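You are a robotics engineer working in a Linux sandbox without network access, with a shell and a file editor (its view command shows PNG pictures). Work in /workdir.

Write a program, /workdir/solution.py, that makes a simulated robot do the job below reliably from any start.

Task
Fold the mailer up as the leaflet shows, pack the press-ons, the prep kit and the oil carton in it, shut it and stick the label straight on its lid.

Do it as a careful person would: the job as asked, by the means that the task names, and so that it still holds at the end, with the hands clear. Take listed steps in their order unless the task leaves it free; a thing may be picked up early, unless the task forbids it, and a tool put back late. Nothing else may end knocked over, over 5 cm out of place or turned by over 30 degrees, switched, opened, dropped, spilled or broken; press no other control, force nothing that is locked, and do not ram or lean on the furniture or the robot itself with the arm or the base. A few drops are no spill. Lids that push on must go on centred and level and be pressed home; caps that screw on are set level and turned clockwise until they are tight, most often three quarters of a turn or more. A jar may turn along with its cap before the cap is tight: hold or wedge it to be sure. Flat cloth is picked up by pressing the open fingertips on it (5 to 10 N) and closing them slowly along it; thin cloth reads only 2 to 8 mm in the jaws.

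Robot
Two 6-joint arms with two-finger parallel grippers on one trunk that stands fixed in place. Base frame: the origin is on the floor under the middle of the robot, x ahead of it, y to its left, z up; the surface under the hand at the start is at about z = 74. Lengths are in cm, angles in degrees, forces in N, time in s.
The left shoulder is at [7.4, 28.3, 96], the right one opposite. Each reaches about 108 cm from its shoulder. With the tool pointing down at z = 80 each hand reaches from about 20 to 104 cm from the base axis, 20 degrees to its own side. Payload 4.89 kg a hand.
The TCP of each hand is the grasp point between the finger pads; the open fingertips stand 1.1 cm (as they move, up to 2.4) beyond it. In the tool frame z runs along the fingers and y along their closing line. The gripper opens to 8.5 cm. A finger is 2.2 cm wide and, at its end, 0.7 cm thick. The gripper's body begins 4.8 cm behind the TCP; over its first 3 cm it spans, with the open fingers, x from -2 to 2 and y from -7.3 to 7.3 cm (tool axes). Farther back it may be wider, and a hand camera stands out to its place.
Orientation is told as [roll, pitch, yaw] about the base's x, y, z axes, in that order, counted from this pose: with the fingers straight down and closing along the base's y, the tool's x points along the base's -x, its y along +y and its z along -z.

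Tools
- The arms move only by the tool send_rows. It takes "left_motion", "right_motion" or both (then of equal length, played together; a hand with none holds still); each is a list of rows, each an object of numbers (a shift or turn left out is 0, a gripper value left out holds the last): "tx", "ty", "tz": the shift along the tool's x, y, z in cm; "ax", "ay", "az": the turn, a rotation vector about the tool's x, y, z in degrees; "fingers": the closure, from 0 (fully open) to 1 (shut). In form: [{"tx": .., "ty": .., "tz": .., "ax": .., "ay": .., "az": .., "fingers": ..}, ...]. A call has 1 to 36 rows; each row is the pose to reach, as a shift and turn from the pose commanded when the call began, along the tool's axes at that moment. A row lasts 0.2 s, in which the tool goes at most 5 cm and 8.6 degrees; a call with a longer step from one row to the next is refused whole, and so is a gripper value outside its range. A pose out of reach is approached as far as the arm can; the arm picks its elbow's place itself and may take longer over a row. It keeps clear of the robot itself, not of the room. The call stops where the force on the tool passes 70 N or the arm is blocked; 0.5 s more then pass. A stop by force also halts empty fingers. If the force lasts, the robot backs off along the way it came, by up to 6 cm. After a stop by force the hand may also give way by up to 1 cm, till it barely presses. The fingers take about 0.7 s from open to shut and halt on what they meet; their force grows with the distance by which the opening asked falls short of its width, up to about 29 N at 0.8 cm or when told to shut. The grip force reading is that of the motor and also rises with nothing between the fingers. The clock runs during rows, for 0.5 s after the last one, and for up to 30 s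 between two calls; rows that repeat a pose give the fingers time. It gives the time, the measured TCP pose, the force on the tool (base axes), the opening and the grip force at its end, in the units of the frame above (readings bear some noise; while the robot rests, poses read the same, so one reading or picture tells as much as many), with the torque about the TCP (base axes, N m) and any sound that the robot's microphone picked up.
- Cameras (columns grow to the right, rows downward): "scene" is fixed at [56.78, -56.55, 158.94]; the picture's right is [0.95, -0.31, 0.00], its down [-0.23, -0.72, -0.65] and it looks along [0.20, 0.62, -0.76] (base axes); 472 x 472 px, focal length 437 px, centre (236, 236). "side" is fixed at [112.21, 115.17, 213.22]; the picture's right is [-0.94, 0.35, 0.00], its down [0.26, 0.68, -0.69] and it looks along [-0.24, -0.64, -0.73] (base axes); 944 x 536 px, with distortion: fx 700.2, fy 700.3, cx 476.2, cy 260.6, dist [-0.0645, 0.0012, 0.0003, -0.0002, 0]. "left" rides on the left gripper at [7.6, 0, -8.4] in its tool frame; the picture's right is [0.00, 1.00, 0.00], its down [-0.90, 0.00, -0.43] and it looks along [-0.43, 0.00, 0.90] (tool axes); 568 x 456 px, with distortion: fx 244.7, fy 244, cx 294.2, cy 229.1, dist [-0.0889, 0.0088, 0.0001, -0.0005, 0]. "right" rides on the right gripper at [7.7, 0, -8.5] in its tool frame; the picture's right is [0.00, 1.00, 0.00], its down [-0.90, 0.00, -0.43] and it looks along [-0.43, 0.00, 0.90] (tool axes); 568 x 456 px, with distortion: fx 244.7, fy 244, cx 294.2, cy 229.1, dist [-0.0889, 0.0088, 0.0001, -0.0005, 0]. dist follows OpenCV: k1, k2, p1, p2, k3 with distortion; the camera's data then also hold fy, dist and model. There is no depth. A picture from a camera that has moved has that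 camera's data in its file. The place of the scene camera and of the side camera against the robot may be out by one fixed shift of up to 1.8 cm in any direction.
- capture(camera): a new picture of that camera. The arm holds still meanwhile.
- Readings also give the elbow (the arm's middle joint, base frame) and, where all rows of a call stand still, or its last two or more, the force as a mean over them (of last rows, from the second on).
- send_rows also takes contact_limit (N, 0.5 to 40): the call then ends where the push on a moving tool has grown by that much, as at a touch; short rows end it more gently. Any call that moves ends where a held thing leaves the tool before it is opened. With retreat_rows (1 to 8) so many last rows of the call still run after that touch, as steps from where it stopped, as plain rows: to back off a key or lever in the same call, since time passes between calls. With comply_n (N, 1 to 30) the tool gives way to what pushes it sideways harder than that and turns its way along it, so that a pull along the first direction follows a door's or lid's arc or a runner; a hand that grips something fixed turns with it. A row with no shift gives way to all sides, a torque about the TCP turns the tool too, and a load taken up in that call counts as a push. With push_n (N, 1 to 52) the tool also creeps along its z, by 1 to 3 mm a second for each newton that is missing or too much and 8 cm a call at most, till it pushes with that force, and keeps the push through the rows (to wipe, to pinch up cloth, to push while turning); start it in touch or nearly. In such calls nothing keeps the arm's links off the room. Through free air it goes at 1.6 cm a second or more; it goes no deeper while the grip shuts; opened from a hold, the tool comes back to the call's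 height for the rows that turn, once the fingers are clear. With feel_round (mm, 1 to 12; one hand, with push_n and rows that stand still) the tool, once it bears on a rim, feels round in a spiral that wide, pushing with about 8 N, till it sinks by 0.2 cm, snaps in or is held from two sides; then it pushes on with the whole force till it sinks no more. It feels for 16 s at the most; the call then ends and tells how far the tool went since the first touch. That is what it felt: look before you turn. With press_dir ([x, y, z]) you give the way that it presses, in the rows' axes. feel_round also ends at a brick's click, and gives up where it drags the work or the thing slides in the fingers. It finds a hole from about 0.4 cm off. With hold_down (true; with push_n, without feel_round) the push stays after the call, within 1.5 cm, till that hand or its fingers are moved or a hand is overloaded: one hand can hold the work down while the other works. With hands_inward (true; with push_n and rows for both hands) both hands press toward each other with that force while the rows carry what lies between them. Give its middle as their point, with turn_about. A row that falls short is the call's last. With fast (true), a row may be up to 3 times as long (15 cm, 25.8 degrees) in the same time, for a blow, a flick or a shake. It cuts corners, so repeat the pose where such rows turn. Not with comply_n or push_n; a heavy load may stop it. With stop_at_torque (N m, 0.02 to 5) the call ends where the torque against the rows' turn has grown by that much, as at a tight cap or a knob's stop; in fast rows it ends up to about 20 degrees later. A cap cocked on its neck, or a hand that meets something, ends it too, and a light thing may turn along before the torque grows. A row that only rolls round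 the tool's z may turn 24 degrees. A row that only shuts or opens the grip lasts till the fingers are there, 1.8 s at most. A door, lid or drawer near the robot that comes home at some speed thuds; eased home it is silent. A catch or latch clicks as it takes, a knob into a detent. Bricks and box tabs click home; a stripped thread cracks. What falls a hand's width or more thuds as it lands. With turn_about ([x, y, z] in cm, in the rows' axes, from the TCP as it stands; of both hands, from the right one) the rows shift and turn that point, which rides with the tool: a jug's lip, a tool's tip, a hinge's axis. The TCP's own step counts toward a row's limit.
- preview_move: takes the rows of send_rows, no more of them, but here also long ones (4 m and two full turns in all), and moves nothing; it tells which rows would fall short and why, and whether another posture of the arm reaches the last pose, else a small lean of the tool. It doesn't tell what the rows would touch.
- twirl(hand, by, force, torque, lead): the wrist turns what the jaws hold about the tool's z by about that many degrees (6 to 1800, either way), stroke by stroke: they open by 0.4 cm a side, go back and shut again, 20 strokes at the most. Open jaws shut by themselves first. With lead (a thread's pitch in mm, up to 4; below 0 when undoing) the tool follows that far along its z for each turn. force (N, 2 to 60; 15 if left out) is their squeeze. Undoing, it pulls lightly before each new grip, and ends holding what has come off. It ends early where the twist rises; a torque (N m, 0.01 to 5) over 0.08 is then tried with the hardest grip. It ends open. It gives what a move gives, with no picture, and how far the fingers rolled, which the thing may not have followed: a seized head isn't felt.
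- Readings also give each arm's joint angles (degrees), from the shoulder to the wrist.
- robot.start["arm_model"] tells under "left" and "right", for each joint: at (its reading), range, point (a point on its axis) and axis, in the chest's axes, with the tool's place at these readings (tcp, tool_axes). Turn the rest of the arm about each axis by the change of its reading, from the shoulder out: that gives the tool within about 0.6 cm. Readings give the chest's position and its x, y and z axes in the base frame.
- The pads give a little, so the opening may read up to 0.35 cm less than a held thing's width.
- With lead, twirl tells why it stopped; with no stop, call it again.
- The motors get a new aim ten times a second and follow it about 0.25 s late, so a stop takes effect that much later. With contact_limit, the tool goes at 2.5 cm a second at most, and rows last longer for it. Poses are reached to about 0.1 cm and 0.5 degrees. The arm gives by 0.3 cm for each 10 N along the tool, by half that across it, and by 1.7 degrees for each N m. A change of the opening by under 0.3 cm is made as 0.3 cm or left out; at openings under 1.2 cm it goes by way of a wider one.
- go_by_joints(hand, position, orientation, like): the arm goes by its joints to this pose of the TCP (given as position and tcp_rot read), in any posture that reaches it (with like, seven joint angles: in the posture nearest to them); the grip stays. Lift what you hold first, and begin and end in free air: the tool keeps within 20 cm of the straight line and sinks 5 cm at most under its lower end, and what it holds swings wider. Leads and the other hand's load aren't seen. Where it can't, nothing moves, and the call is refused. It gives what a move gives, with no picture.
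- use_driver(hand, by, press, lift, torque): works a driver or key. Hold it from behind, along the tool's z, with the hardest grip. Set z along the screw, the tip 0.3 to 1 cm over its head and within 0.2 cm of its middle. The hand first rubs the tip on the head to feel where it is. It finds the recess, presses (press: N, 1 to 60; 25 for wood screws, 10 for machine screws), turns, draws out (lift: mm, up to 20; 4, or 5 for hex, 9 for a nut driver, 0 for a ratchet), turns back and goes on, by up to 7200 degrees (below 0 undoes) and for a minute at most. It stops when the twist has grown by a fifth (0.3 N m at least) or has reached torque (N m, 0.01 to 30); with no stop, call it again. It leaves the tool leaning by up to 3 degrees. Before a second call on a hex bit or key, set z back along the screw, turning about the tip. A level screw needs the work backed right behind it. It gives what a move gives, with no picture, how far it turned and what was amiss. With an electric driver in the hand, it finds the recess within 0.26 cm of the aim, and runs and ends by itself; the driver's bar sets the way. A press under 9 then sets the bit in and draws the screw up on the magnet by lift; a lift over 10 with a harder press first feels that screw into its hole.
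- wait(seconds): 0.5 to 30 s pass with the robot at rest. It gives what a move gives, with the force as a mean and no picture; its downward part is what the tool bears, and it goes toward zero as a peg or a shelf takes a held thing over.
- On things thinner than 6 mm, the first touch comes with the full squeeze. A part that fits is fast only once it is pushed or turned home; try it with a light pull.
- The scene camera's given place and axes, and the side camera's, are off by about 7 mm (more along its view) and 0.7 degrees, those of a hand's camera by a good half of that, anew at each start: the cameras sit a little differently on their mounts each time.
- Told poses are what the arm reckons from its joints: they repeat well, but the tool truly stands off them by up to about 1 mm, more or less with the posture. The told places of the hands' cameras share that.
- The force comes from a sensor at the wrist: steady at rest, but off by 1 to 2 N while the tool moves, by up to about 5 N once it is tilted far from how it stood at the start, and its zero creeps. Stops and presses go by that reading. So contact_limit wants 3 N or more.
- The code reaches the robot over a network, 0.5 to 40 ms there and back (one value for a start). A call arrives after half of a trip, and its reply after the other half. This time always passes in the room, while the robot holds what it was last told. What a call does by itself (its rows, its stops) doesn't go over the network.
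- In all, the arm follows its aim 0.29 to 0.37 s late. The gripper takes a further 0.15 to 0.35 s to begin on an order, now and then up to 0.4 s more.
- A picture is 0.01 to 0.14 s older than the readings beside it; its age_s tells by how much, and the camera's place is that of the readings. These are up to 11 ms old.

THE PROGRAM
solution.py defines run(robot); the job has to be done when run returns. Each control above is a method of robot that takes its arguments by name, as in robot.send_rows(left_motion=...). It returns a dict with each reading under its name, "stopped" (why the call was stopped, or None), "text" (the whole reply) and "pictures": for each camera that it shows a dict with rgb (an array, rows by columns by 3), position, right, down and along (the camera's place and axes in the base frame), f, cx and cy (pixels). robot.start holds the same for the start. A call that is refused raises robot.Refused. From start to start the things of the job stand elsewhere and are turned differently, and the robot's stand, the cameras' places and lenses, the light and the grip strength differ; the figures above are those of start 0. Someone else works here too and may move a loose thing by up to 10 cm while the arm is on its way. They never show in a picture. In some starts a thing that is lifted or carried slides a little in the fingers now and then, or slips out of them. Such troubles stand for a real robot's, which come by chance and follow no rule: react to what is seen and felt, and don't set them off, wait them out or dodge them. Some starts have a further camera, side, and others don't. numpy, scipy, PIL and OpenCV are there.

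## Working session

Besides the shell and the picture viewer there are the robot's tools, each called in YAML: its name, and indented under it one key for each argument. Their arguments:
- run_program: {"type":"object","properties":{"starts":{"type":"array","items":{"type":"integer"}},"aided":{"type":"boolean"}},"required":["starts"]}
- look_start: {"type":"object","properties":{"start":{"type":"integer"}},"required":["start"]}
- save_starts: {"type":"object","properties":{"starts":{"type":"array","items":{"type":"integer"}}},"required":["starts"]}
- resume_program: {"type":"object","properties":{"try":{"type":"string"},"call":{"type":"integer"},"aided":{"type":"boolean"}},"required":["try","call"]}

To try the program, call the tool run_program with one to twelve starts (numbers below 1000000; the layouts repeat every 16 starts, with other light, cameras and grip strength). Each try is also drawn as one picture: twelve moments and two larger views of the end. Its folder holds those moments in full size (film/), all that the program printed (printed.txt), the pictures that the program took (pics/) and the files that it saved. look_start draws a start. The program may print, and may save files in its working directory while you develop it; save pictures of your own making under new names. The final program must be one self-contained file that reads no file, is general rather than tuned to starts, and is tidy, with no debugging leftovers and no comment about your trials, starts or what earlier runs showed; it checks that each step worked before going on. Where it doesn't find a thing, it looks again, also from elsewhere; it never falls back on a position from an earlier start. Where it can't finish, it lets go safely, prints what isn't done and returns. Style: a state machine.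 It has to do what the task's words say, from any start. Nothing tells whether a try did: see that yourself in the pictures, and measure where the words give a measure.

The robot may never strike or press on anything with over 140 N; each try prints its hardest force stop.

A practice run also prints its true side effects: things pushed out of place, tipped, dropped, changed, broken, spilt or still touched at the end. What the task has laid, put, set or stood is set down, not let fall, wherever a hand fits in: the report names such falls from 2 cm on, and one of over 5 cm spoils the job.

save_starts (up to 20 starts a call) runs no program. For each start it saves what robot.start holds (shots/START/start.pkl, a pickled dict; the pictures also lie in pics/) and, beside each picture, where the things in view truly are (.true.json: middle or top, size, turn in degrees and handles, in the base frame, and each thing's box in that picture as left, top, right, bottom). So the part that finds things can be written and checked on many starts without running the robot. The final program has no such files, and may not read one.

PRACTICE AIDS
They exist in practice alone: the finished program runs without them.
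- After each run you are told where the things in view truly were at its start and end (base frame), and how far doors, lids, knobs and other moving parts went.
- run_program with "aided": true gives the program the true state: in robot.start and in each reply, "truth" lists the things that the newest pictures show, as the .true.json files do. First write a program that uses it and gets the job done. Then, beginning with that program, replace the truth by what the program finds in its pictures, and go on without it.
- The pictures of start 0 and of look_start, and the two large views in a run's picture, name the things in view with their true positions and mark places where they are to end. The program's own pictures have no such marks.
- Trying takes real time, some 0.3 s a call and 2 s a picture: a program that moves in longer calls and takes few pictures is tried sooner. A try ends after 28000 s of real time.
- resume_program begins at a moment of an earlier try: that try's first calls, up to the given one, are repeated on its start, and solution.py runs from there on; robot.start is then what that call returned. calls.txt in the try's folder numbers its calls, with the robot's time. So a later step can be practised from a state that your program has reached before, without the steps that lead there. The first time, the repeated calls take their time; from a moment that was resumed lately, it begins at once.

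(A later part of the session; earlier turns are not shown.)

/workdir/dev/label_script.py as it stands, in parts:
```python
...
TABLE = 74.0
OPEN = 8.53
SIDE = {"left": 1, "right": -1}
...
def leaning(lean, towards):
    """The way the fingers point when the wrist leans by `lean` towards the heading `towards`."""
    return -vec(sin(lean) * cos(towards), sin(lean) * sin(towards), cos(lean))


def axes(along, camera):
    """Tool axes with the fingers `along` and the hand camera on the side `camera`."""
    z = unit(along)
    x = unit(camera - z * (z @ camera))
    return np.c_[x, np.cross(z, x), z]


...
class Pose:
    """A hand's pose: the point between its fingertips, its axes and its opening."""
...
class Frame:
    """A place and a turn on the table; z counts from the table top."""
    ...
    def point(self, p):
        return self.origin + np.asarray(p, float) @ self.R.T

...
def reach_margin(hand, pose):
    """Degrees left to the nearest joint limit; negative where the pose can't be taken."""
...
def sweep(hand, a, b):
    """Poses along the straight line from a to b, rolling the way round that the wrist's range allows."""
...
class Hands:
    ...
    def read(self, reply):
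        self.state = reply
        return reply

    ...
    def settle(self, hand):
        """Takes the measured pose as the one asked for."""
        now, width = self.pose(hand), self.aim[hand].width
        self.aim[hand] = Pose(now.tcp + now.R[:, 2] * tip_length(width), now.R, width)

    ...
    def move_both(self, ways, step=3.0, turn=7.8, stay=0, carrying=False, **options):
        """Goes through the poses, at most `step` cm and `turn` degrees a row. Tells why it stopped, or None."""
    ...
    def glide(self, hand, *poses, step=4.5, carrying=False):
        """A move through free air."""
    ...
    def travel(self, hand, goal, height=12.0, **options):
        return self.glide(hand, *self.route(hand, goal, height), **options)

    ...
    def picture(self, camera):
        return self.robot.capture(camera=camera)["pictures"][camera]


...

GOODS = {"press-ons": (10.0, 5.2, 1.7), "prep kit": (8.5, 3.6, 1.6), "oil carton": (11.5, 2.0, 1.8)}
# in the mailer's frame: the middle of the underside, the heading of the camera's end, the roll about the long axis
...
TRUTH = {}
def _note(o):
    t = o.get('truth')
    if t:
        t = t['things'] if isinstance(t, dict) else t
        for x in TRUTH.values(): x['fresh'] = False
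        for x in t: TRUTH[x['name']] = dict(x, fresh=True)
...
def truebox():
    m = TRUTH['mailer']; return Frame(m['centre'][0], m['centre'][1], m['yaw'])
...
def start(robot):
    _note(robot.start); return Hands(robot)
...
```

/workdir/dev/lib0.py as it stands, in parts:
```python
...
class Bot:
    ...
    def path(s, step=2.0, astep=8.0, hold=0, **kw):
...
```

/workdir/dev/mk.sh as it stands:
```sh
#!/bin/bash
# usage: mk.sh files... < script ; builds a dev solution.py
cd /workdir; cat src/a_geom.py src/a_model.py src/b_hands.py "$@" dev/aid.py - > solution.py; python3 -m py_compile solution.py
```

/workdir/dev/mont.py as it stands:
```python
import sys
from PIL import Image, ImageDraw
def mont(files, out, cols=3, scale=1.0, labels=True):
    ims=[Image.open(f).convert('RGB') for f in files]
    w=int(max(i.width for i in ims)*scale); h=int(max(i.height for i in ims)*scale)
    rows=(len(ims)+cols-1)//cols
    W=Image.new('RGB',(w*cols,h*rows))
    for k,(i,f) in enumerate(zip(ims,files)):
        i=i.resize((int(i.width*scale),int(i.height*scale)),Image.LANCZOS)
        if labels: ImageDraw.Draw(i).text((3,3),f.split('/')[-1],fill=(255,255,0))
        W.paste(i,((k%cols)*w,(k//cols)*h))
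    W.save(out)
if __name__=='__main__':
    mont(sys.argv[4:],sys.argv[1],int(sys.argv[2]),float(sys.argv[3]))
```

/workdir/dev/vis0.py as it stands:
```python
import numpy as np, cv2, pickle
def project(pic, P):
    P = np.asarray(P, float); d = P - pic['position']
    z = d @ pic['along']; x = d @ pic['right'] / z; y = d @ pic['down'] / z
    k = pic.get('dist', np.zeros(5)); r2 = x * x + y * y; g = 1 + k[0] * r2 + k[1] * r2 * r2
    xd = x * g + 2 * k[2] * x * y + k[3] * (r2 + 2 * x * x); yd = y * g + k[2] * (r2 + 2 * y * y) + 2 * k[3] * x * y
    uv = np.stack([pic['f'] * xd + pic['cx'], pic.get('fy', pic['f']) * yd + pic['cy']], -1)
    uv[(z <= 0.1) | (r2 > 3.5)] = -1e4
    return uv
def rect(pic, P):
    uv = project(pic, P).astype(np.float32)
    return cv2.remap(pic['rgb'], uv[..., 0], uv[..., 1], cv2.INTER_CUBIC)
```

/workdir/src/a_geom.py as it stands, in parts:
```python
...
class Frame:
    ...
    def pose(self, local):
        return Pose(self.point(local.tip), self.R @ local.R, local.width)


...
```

View /workdir/v/m.png

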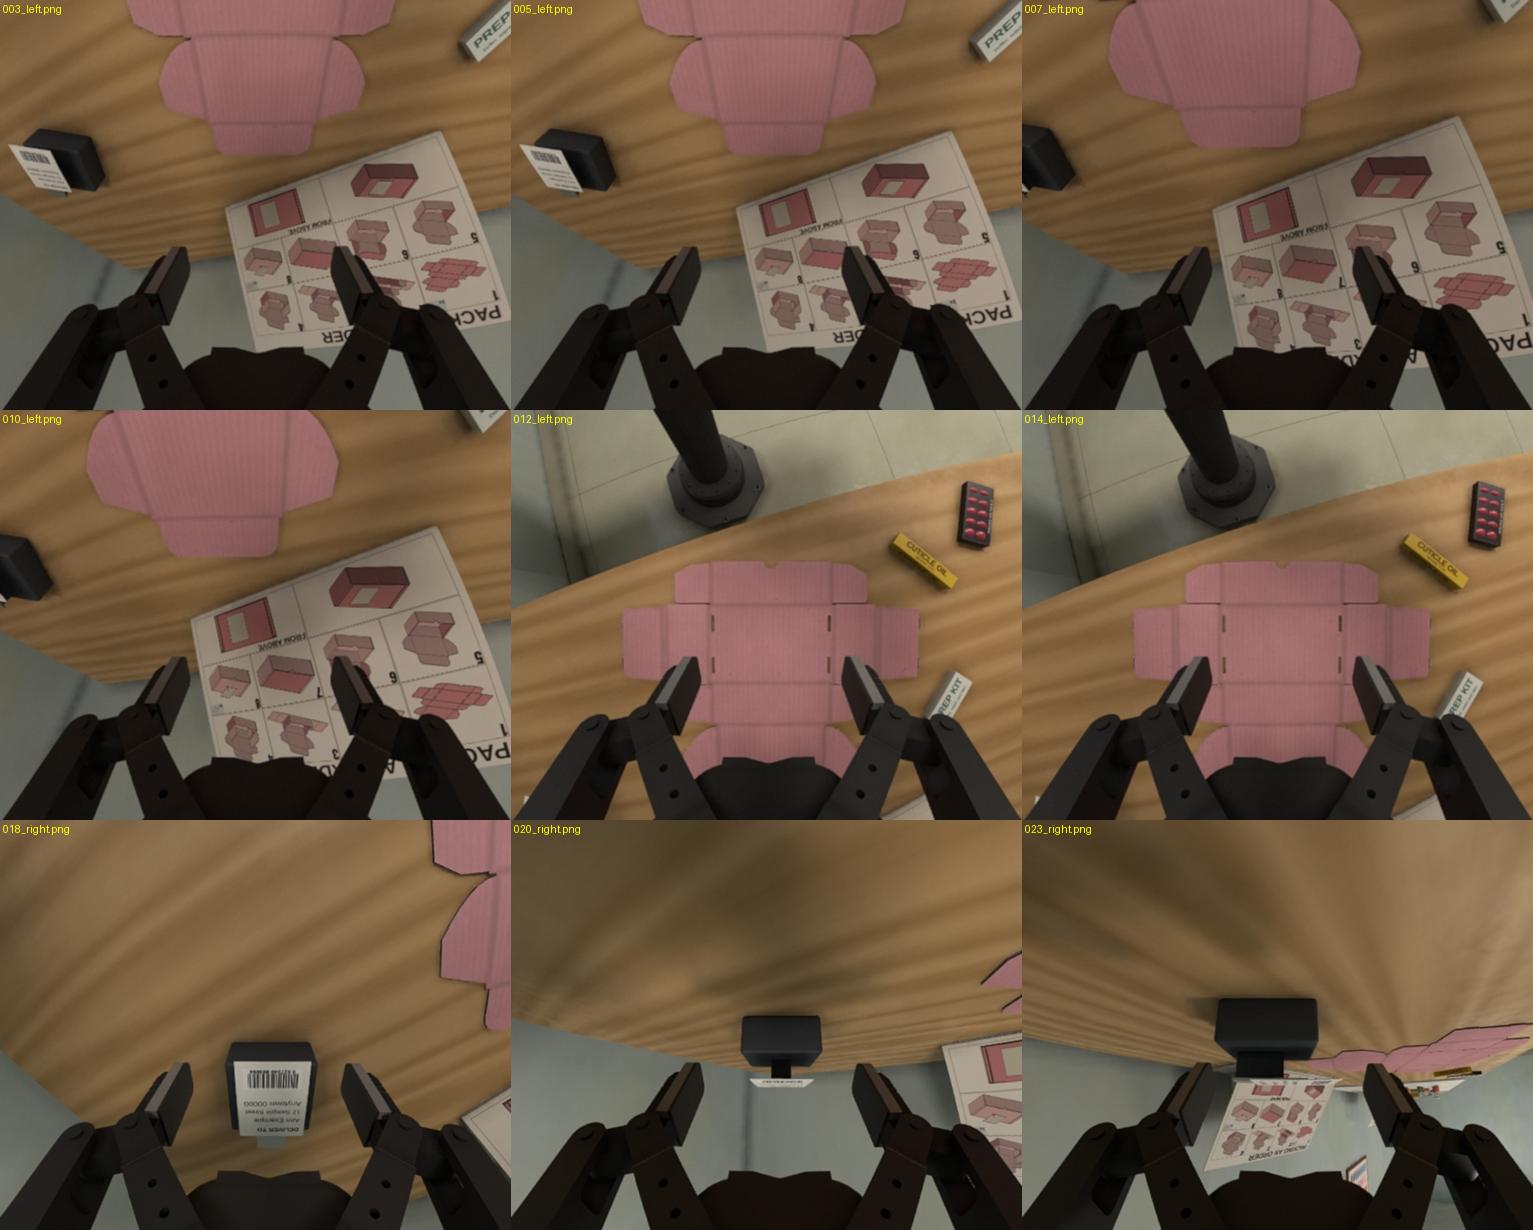

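```bash
cd /workdir && ls shots/0 shots/0/pics && python3 dev/mont.py v/m.png 4 0.8 $(for i in $(seq 0 15); do ls shots/$i/pics/*scene.png; done) && python3 - <<'E'
import pickle,json,glob
s=pickle.load(open('/workdir/shots/0/start.pkl','rb'))
print([k for k in s]); print({k:(v if not hasattr(v,'shape') or v.size<6 else v.shape) for k,v in s['pictures']['left'].items()})
for i in range(16):
    T={}
    for f in glob.glob(f'/workdir/shots/{i}/pics/*.true.json'):
        t=json.load(open(f)); t=t['things'] if isinstance(t,dict) else t
        for x in t: T[x['name']]=x
    s=pickle.load(open(f'/workdir/shots/{i}/start.pkl','rb'))
    print(i,' '.join(f"{n[:5]}{tuple(round(v) for v in T[n]['centre'][:2])}{T[n]['yaw']:.0f}" for n in ('mailer','press-ons','prep kit','oil carton','label') if n in T).replace(', ',','), T['mailer']['centre'][2], T.get('label',{}).get('centre',[0]*3)[2], 'side' in s['pictures'], [round(v) for v in s['left_position']], [round(v) for v in s['right_position']])
E
```

```text
shots/0:
pics
start.pkl

shots/0/pics:
000_left.json
000_left.png
000_left.true.json
000_right.json
000_right.png
000_right.true.json
000_scene.json
000_scene.png
000_scene.true.json
000_side.json
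000_side.png
000_side.true.json
['stopped', 'text', 'clock', 'left_position', 'left_tcp_rot', 'left_ft_force', 'left_moment', 'left_width', 'left_grasp_force', 'left_joint angles', 'left_elbow', 'right_position', 'right_tcp_rot', 'right_ft_force', 'right_moment', 'right_width', 'right_grasp_force', 'right_joint angles', 'right_elbow', 'chest position', 'chest axes', 'pictures', 'arm_model']
{'position': array([ 60.92,  35.01, 115.06]), 'right': array([-5.e-04,  1.e+00, -4.e-04]), 'down': array([9.025e-01, 6.000e-04, 4.308e-01]), 'along': array([ 4.308e-01, -2.000e-04, -9.025e-01]), 'f': 244.7, 'cx': 294.2, 'cy': 229.1, 'fy': 244.0, 'dist': array([-0.0889,  0.0088,  0.0001, -0.0005,  0.    ]), 'model': 'radial', 'age_s': 0.031, 'rgb': (456, 568, 3)}
0 maile(75,6)-108 press(65,44)152 prep (92,29)131 oil c(70,31)37 label(90,-34)-123 74.1 81.5 True [69, 35, 107] [55, -9, 101]
1 maile(59,4)-58 press(60,37)-135 prep (90,29)-142 oil c(77,32)-179 label(74,-37)-97 74.1 81.5 True [55, 41, 102] [62, -17, 105]
2 maile(72,-10)-91 press(66,24)-68 prep (79,26)63 oil c(77,39)151 label(84,-36)-106 74.1 81.5 True [53, 27, 101] [54, -16, 106]
3 maile(64,-4)-45 press(54,27)161 prep (54,41)-138 oil c(74,29)142 label(70,-36)-59 74.1 81.5 True [61, 32, 103] [52, -20, 103]
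4 maile(64,-8)-73 press(52,24)112 prep (61,24)88 oil c(80,25)83 label(77,-32)-123 74.1 81.5 True [57, 30, 105] [70, -28, 104]
5 maile(57,-2)-135 press(52,26)-179 prep (66,38)49 oil c(73,26)-13 label(71,-38)-54 74.1 81.5 True [55, 25, 100] [62, -14, 103]
6 maile(60,-5)-90 press(90,21)-73 prep (70,27)-135 oil c(57,31)19 label(71,-39)-85 74.1 81.5 True [63, 38, 99] [69, -25, 104]
7 maile(73,-12)-98 press(81,20)-20 prep (85,11)-28 oil c(97,13)-145 label(95,-34)-62 74.1 81.5 True [52, 20, 103] [56, -31, 108]
8 maile(61,2)154 press(70,32)-30 prep (83,38)77 oil c(57,33)-42 label(59,-33)-104 74.1 81.5 True [55, 30, 100] [61, -10, 104]
9 maile(72,-7)33 press(66,34)-52 prep (68,45)-33 oil c(85,34)-14 label(70,-41)-58 74.1 81.5 True [65, 44, 99] [64, -15, 106]
10 maile(60,0)-119 press(60,28)90 prep (81,13)159 oil c(76,28)-121 label(55,-35)-103 74.1 81.5 True [56, 33, 99] [53, -19, 107]
11 maile(63,-16)-95 press(60,23)-98 prep (78,12)17 oil c(88,17)100 label(82,-44)-125 74.1 81.5 True [66, 22, 107] [70, -39, 102]
12 maile(57,-1)93 press(45,27)107 prep (54,29)-80 oil c(74,29)88 label(63,-35)-125 74.1 81.5 True [67, 43, 108] [54, -16, 105]
13 maile(72,18)147 press(65,55)12 prep (79,44)-81 oil c(96,39)-62 label(84,-25)-64 74.1 81.5 True [49, 37, 100] [56, -5, 108]
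14 maile(71,-3)106 press(48,40)-155 prep (51,18)-69 oil c(67,31)162 label(60,-28)-111 74.1 81.5 True [65, 34, 102] [54, -13, 104]
15 maile(69,-4)125 press(71,24)-50 prep (58,32)8 oil c(88,9)-97 label(68,-40)-115 74.1 81.5 True [68, 29, 105] [53, -17, 103]
```

View /workdir/v/m.png

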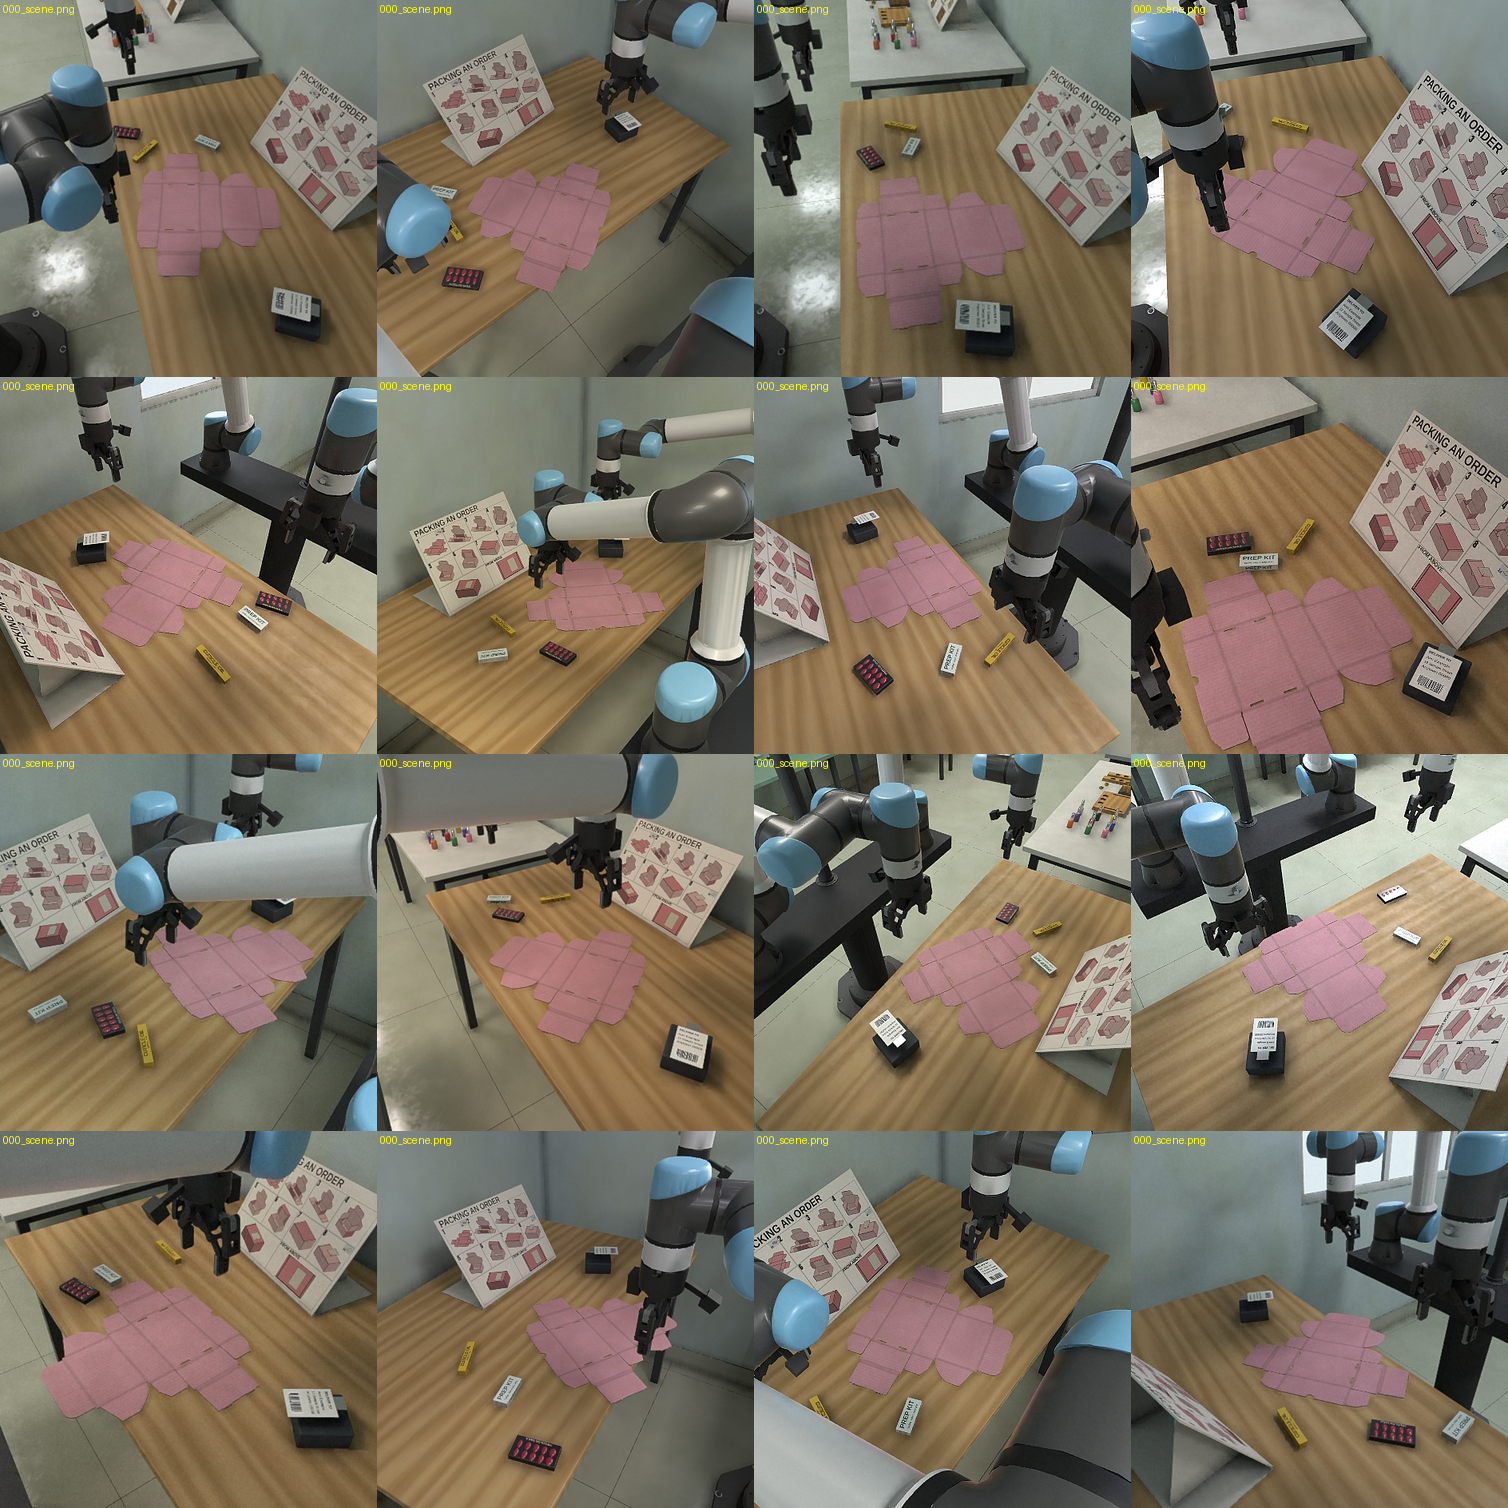

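```bash
cd /workdir
cat > dev/col.py <<'E'
import sys,pickle,json,glob; sys.path.insert(0,'dev')
exec(open('src/a_geom.py').read()+open('src/a_model.py').read())
from vis0 import project
def truth(i):
    T={}
    for f in glob.glob(f'shots/{i}/pics/*.true.json'):
        t=json.load(open(f)); t=t['things'] if isinstance(t,dict) else t
        for x in t: T[x['name']]=x
    return T
if __name__=='__main__':
    ims=[]
    for i in range(16):
        s=pickle.load(open(f'shots/{i}/start.pkl','rb'))
        for c in ('left','right'):
            rgb=cv2.GaussianBlur(s['pictures'][c]['rgb'].astype(np.float32),(0,0),0.8)+2
            a=np.log(rgb[...,0]/rgb[...,1]); b=np.log(rgb[...,2]/rgb[...,1])
            m=rgb.max(2)>45
            h,_,_=np.histogram2d(b[m],a[m],bins=(130,100),range=((-1.0,0.3),(-0.25,0.75)))
            im=np.clip(np.log1p(h)*32,0,255).astype(np.uint8)[::-1]
            im=cv2.applyColorMap(cv2.resize(im,None,fx=1.8,fy=1.8,interpolation=cv2.INTER_NEAREST),cv2.COLORMAP_INFERNO)
            cv2.line(im,(45,0),(45,233),(90,90,90)); cv2.line(im,(0,54),(179,54),(90,90,90)); cv2.rectangle(im,(0,0),(179,233),(255,255,255))
            cv2.putText(im,f'{i}{c[0]}',(3,228),0,0.4,(255,255,255)); ims.append(im)
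    cv2.imwrite('v/m.png',np.vstack([np.hstack(ims[k:k+8]) for k in range(0,32,8)]))
E
python3 dev/col.py; python3 dev/mont.py v/m2.png 6 0.45 $(for i in $(seq 0 11); do ls shots/$i/pics/*{left,right}.png; done)
```

```text
(no output)
```

View /workdir/v/m.png

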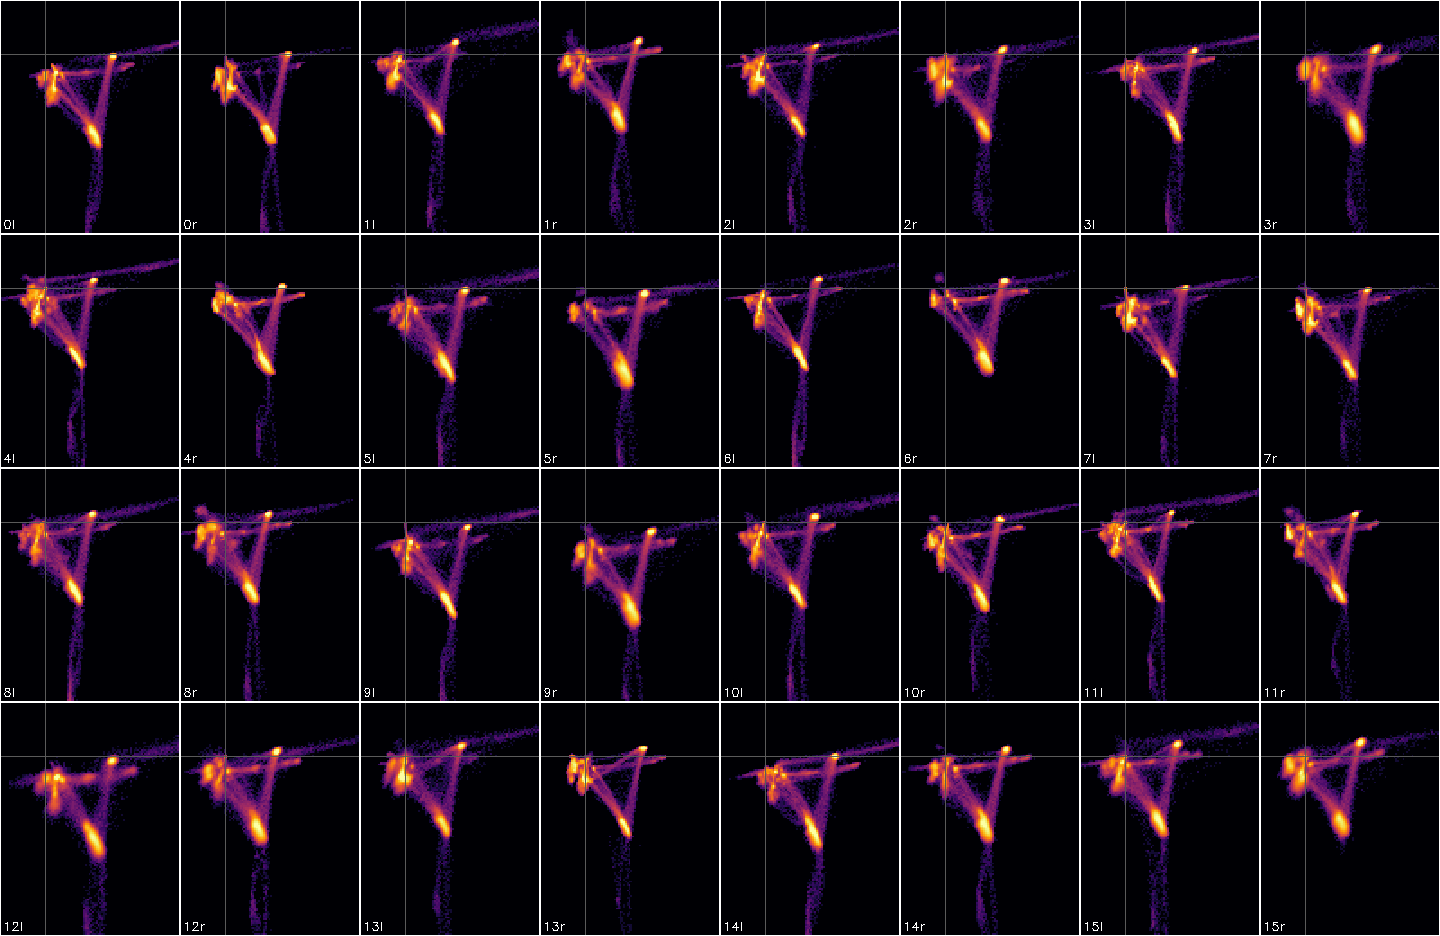

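View /workdir/v/m2.png

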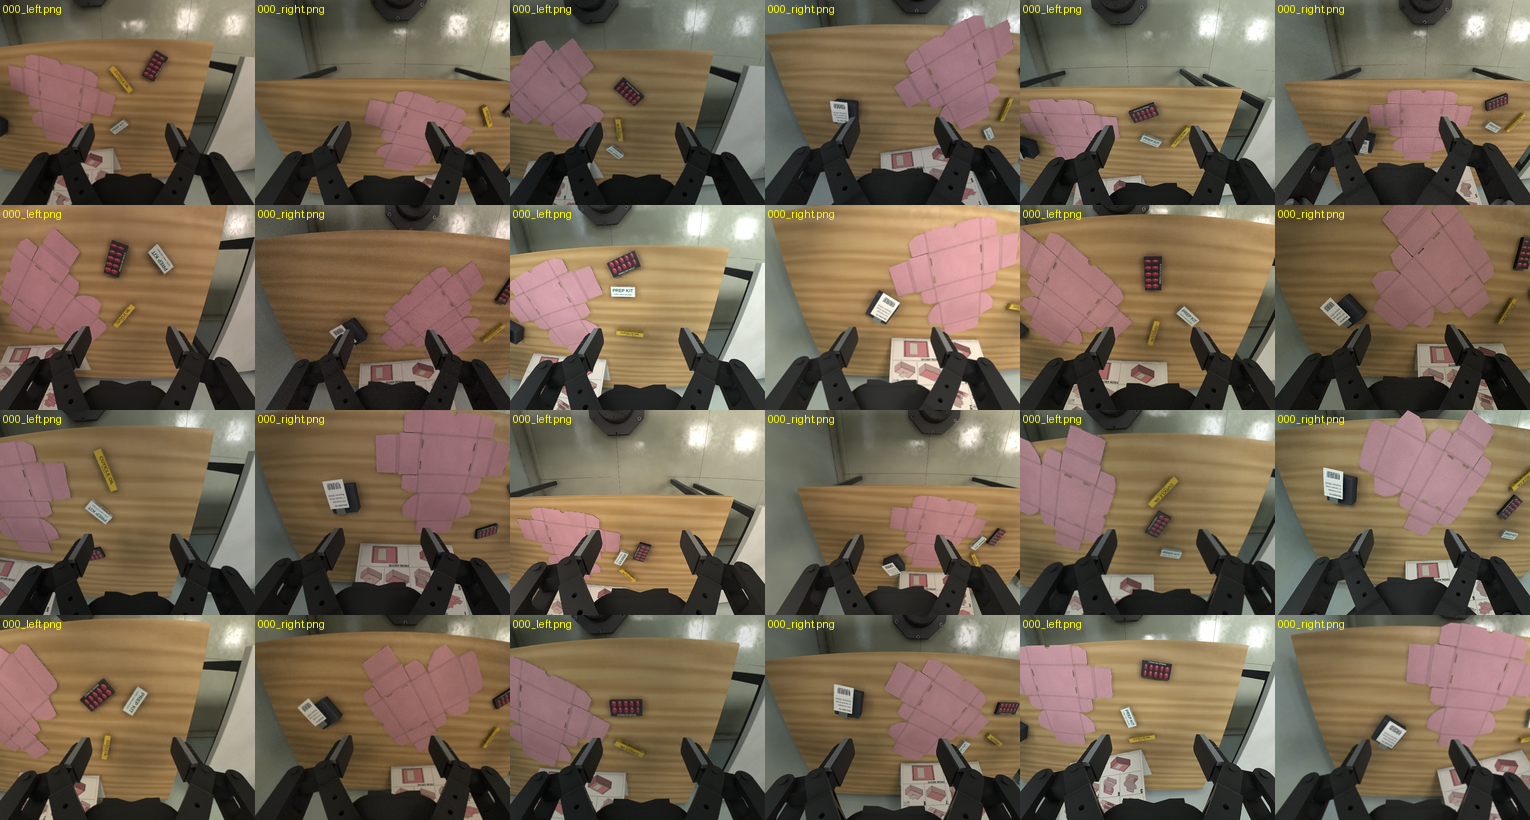

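```bash
cd /workdir && python3 - <<'E'
import pickle, numpy as np
from scipy.spatial.transform import Rotation as Ro
for i in range(0,16,2):
    s=pickle.load(open(f'shots/{i}/start.pkl','rb'))
    for h in ('left','right'):
        p=s['pictures'][h]; R=Ro.from_euler('xyz',s[h+'_tcp_rot'],degrees=True).as_matrix()@np.diag([-1,1,-1.])
        print(i,h,p['rgb'].shape[:2],p['f'],p['cx'],p['cy'],p['dist'][:2],np.round((p['position']-s[h+'_position'])@R,2),np.round(p['along']@R,3))
E
dev/mk.sh <<'E'
import pickle
def run(robot):
    H = start(robot); D = []
    def shot(tag, *hands):
        for h in hands:
            o = robot.capture(camera=h); _note(o)
            D.append((tag, h, o['pictures'][h]))
    def at(x, y, z, cam=-X, lean=0, towards=0): return Pose([x, y, TABLE + z], axes(leaning(lean, towards), cam), OPEN)
    def both(a, b):
        H.move_both({'left': sweep('left', H.aim['left'], a), 'right': sweep('right', H.aim['right'], b)}, step=4.5); H.settle('left'); H.settle('right')
    both(at(52, 30, 40), at(52, -30, 40)); shot('s1', 'left', 'right')
    both(at(78, 30, 40), at(78, -30, 40)); shot('s2', 'left', 'right')
    box = truebox(); c = box.point([0, 5, 0])
    for h, s in SIDE.items():
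        H.glide(h, at(c[0] - 3, c[1] + s * 8, 26, s * Y, 20, s * 90)); shot('c1', h)
        H.glide(h, at(c[0] - 3, c[1] + s * 12, 28, -s * Y, 0)); shot('c2', h)
        H.glide(h, at(60, s * 45, 30))
    for n in ('press-ons', 'prep kit', 'oil carton'):
        t = TRUTH[n]
        ps = [Frame(*t['centre'][:2], t['yaw'] + f).pose(Pose([-2, 0, 10], axes(leaning(15, 0), X), OPEN)) for f in (0, 180)]
        H.travel('left', max(ps, key=lambda p: min(reach_margin('left', p), 30) - p.R[0, 0] * 10), 20); shot(n, 'left')
    t = TRUTH['label']; F = Frame(*t['centre'][:2], t['yaw'])
    H.travel('right', F.pose(Pose([0, 1, 17], axes(leaning(15, -90), -Y), OPEN)), 25); shot('label1', 'right')
    H.travel('right', F.pose(Pose([0, -6, 15], axes(leaning(35, -90), X), OPEN)), 20); shot('label2', 'right')
    H.travel('right', F.pose(Pose([0, -7, 7.5], axes(leaning(55, -90), X), 3.0)), 7); shot('label3', 'right')
    pickle.dump((D, TRUTH), open('data.pkl', 'wb'))
E
```

```text
0 left (456, 568) 244.7 294.2 229.1 [-0.0889  0.0088] [ 7.63  0.03 -8.39] [-0.431 -0.     0.902]
0 right (456, 568) 244.7 294.2 229.1 [-0.0889  0.0088] [ 7.62  0.   -8.45] [-0.43   0.001  0.903]
2 left (456, 568) 244.7 294.2 229.1 [-0.0889  0.0088] [ 7.72  0.03 -8.52] [-0.433 -0.002  0.902]
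2 right (456, 568) 244.7 294.2 229.1 [-0.0889  0.0088] [ 7.78  0.05 -8.4 ] [-0.431 -0.002  0.902]
4 left (456, 568) 244.7 294.2 229.1 [-0.0889  0.0088] [ 7.71  0.04 -8.47] [-0.431 -0.002  0.903]
4 right (456, 568) 244.7 294.2 229.1 [-0.0889  0.0088] [ 7.77  0.1  -8.43] [-0.431 -0.002  0.902]
6 left (456, 568) 244.7 294.2 229.1 [-0.0889  0.0088] [ 7.7   0.02 -8.47] [-0.431 -0.001  0.902]
6 right (456, 568) 244.7 294.2 229.1 [-0.0889  0.0088] [ 7.71  0.08 -8.47] [-0.432 -0.     0.902]
8 left (456, 568) 244.7 294.2 229.1 [-0.0889  0.0088] [ 7.7  -0.   -8.48] [-0.43   0.     0.903]
8 right (456, 568) 244.7 294.2 229.1 [-0.0889  0.0088] [ 7.57 -0.06 -8.13] [-0.429  0.     0.903]
10 left (456, 568) 244.7 294.2 229.1 [-0.0889  0.0088] [ 7.68 -0.03 -8.46] [-0.43   0.001  0.903]
10 right (456, 568) 244.7 294.2 229.1 [-0.0889  0.0088] [ 7.62 -0.08 -8.47] [-0.429  0.001  0.903]
12 left (456, 568) 244.7 294.2 229.1 [-0.0889  0.0088] [ 7.68 -0.04 -8.46] [-0.431  0.     0.902]
12 right (456, 568) 244.7 294.2 229.1 [-0.0889  0.0088] [ 7.75 -0.06 -8.46] [-0.43  -0.     0.903]
14 left (456, 568) 244.7 294.2 229.1 [-0.0889  0.0088] [ 7.7  -0.03 -8.48] [-0.43   0.     0.903]
14 right (456, 568) 244.7 294.2 229.1 [-0.0889  0.0088] [ 7.7  -0.11 -8.48] [-0.43   0.001  0.903]
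```

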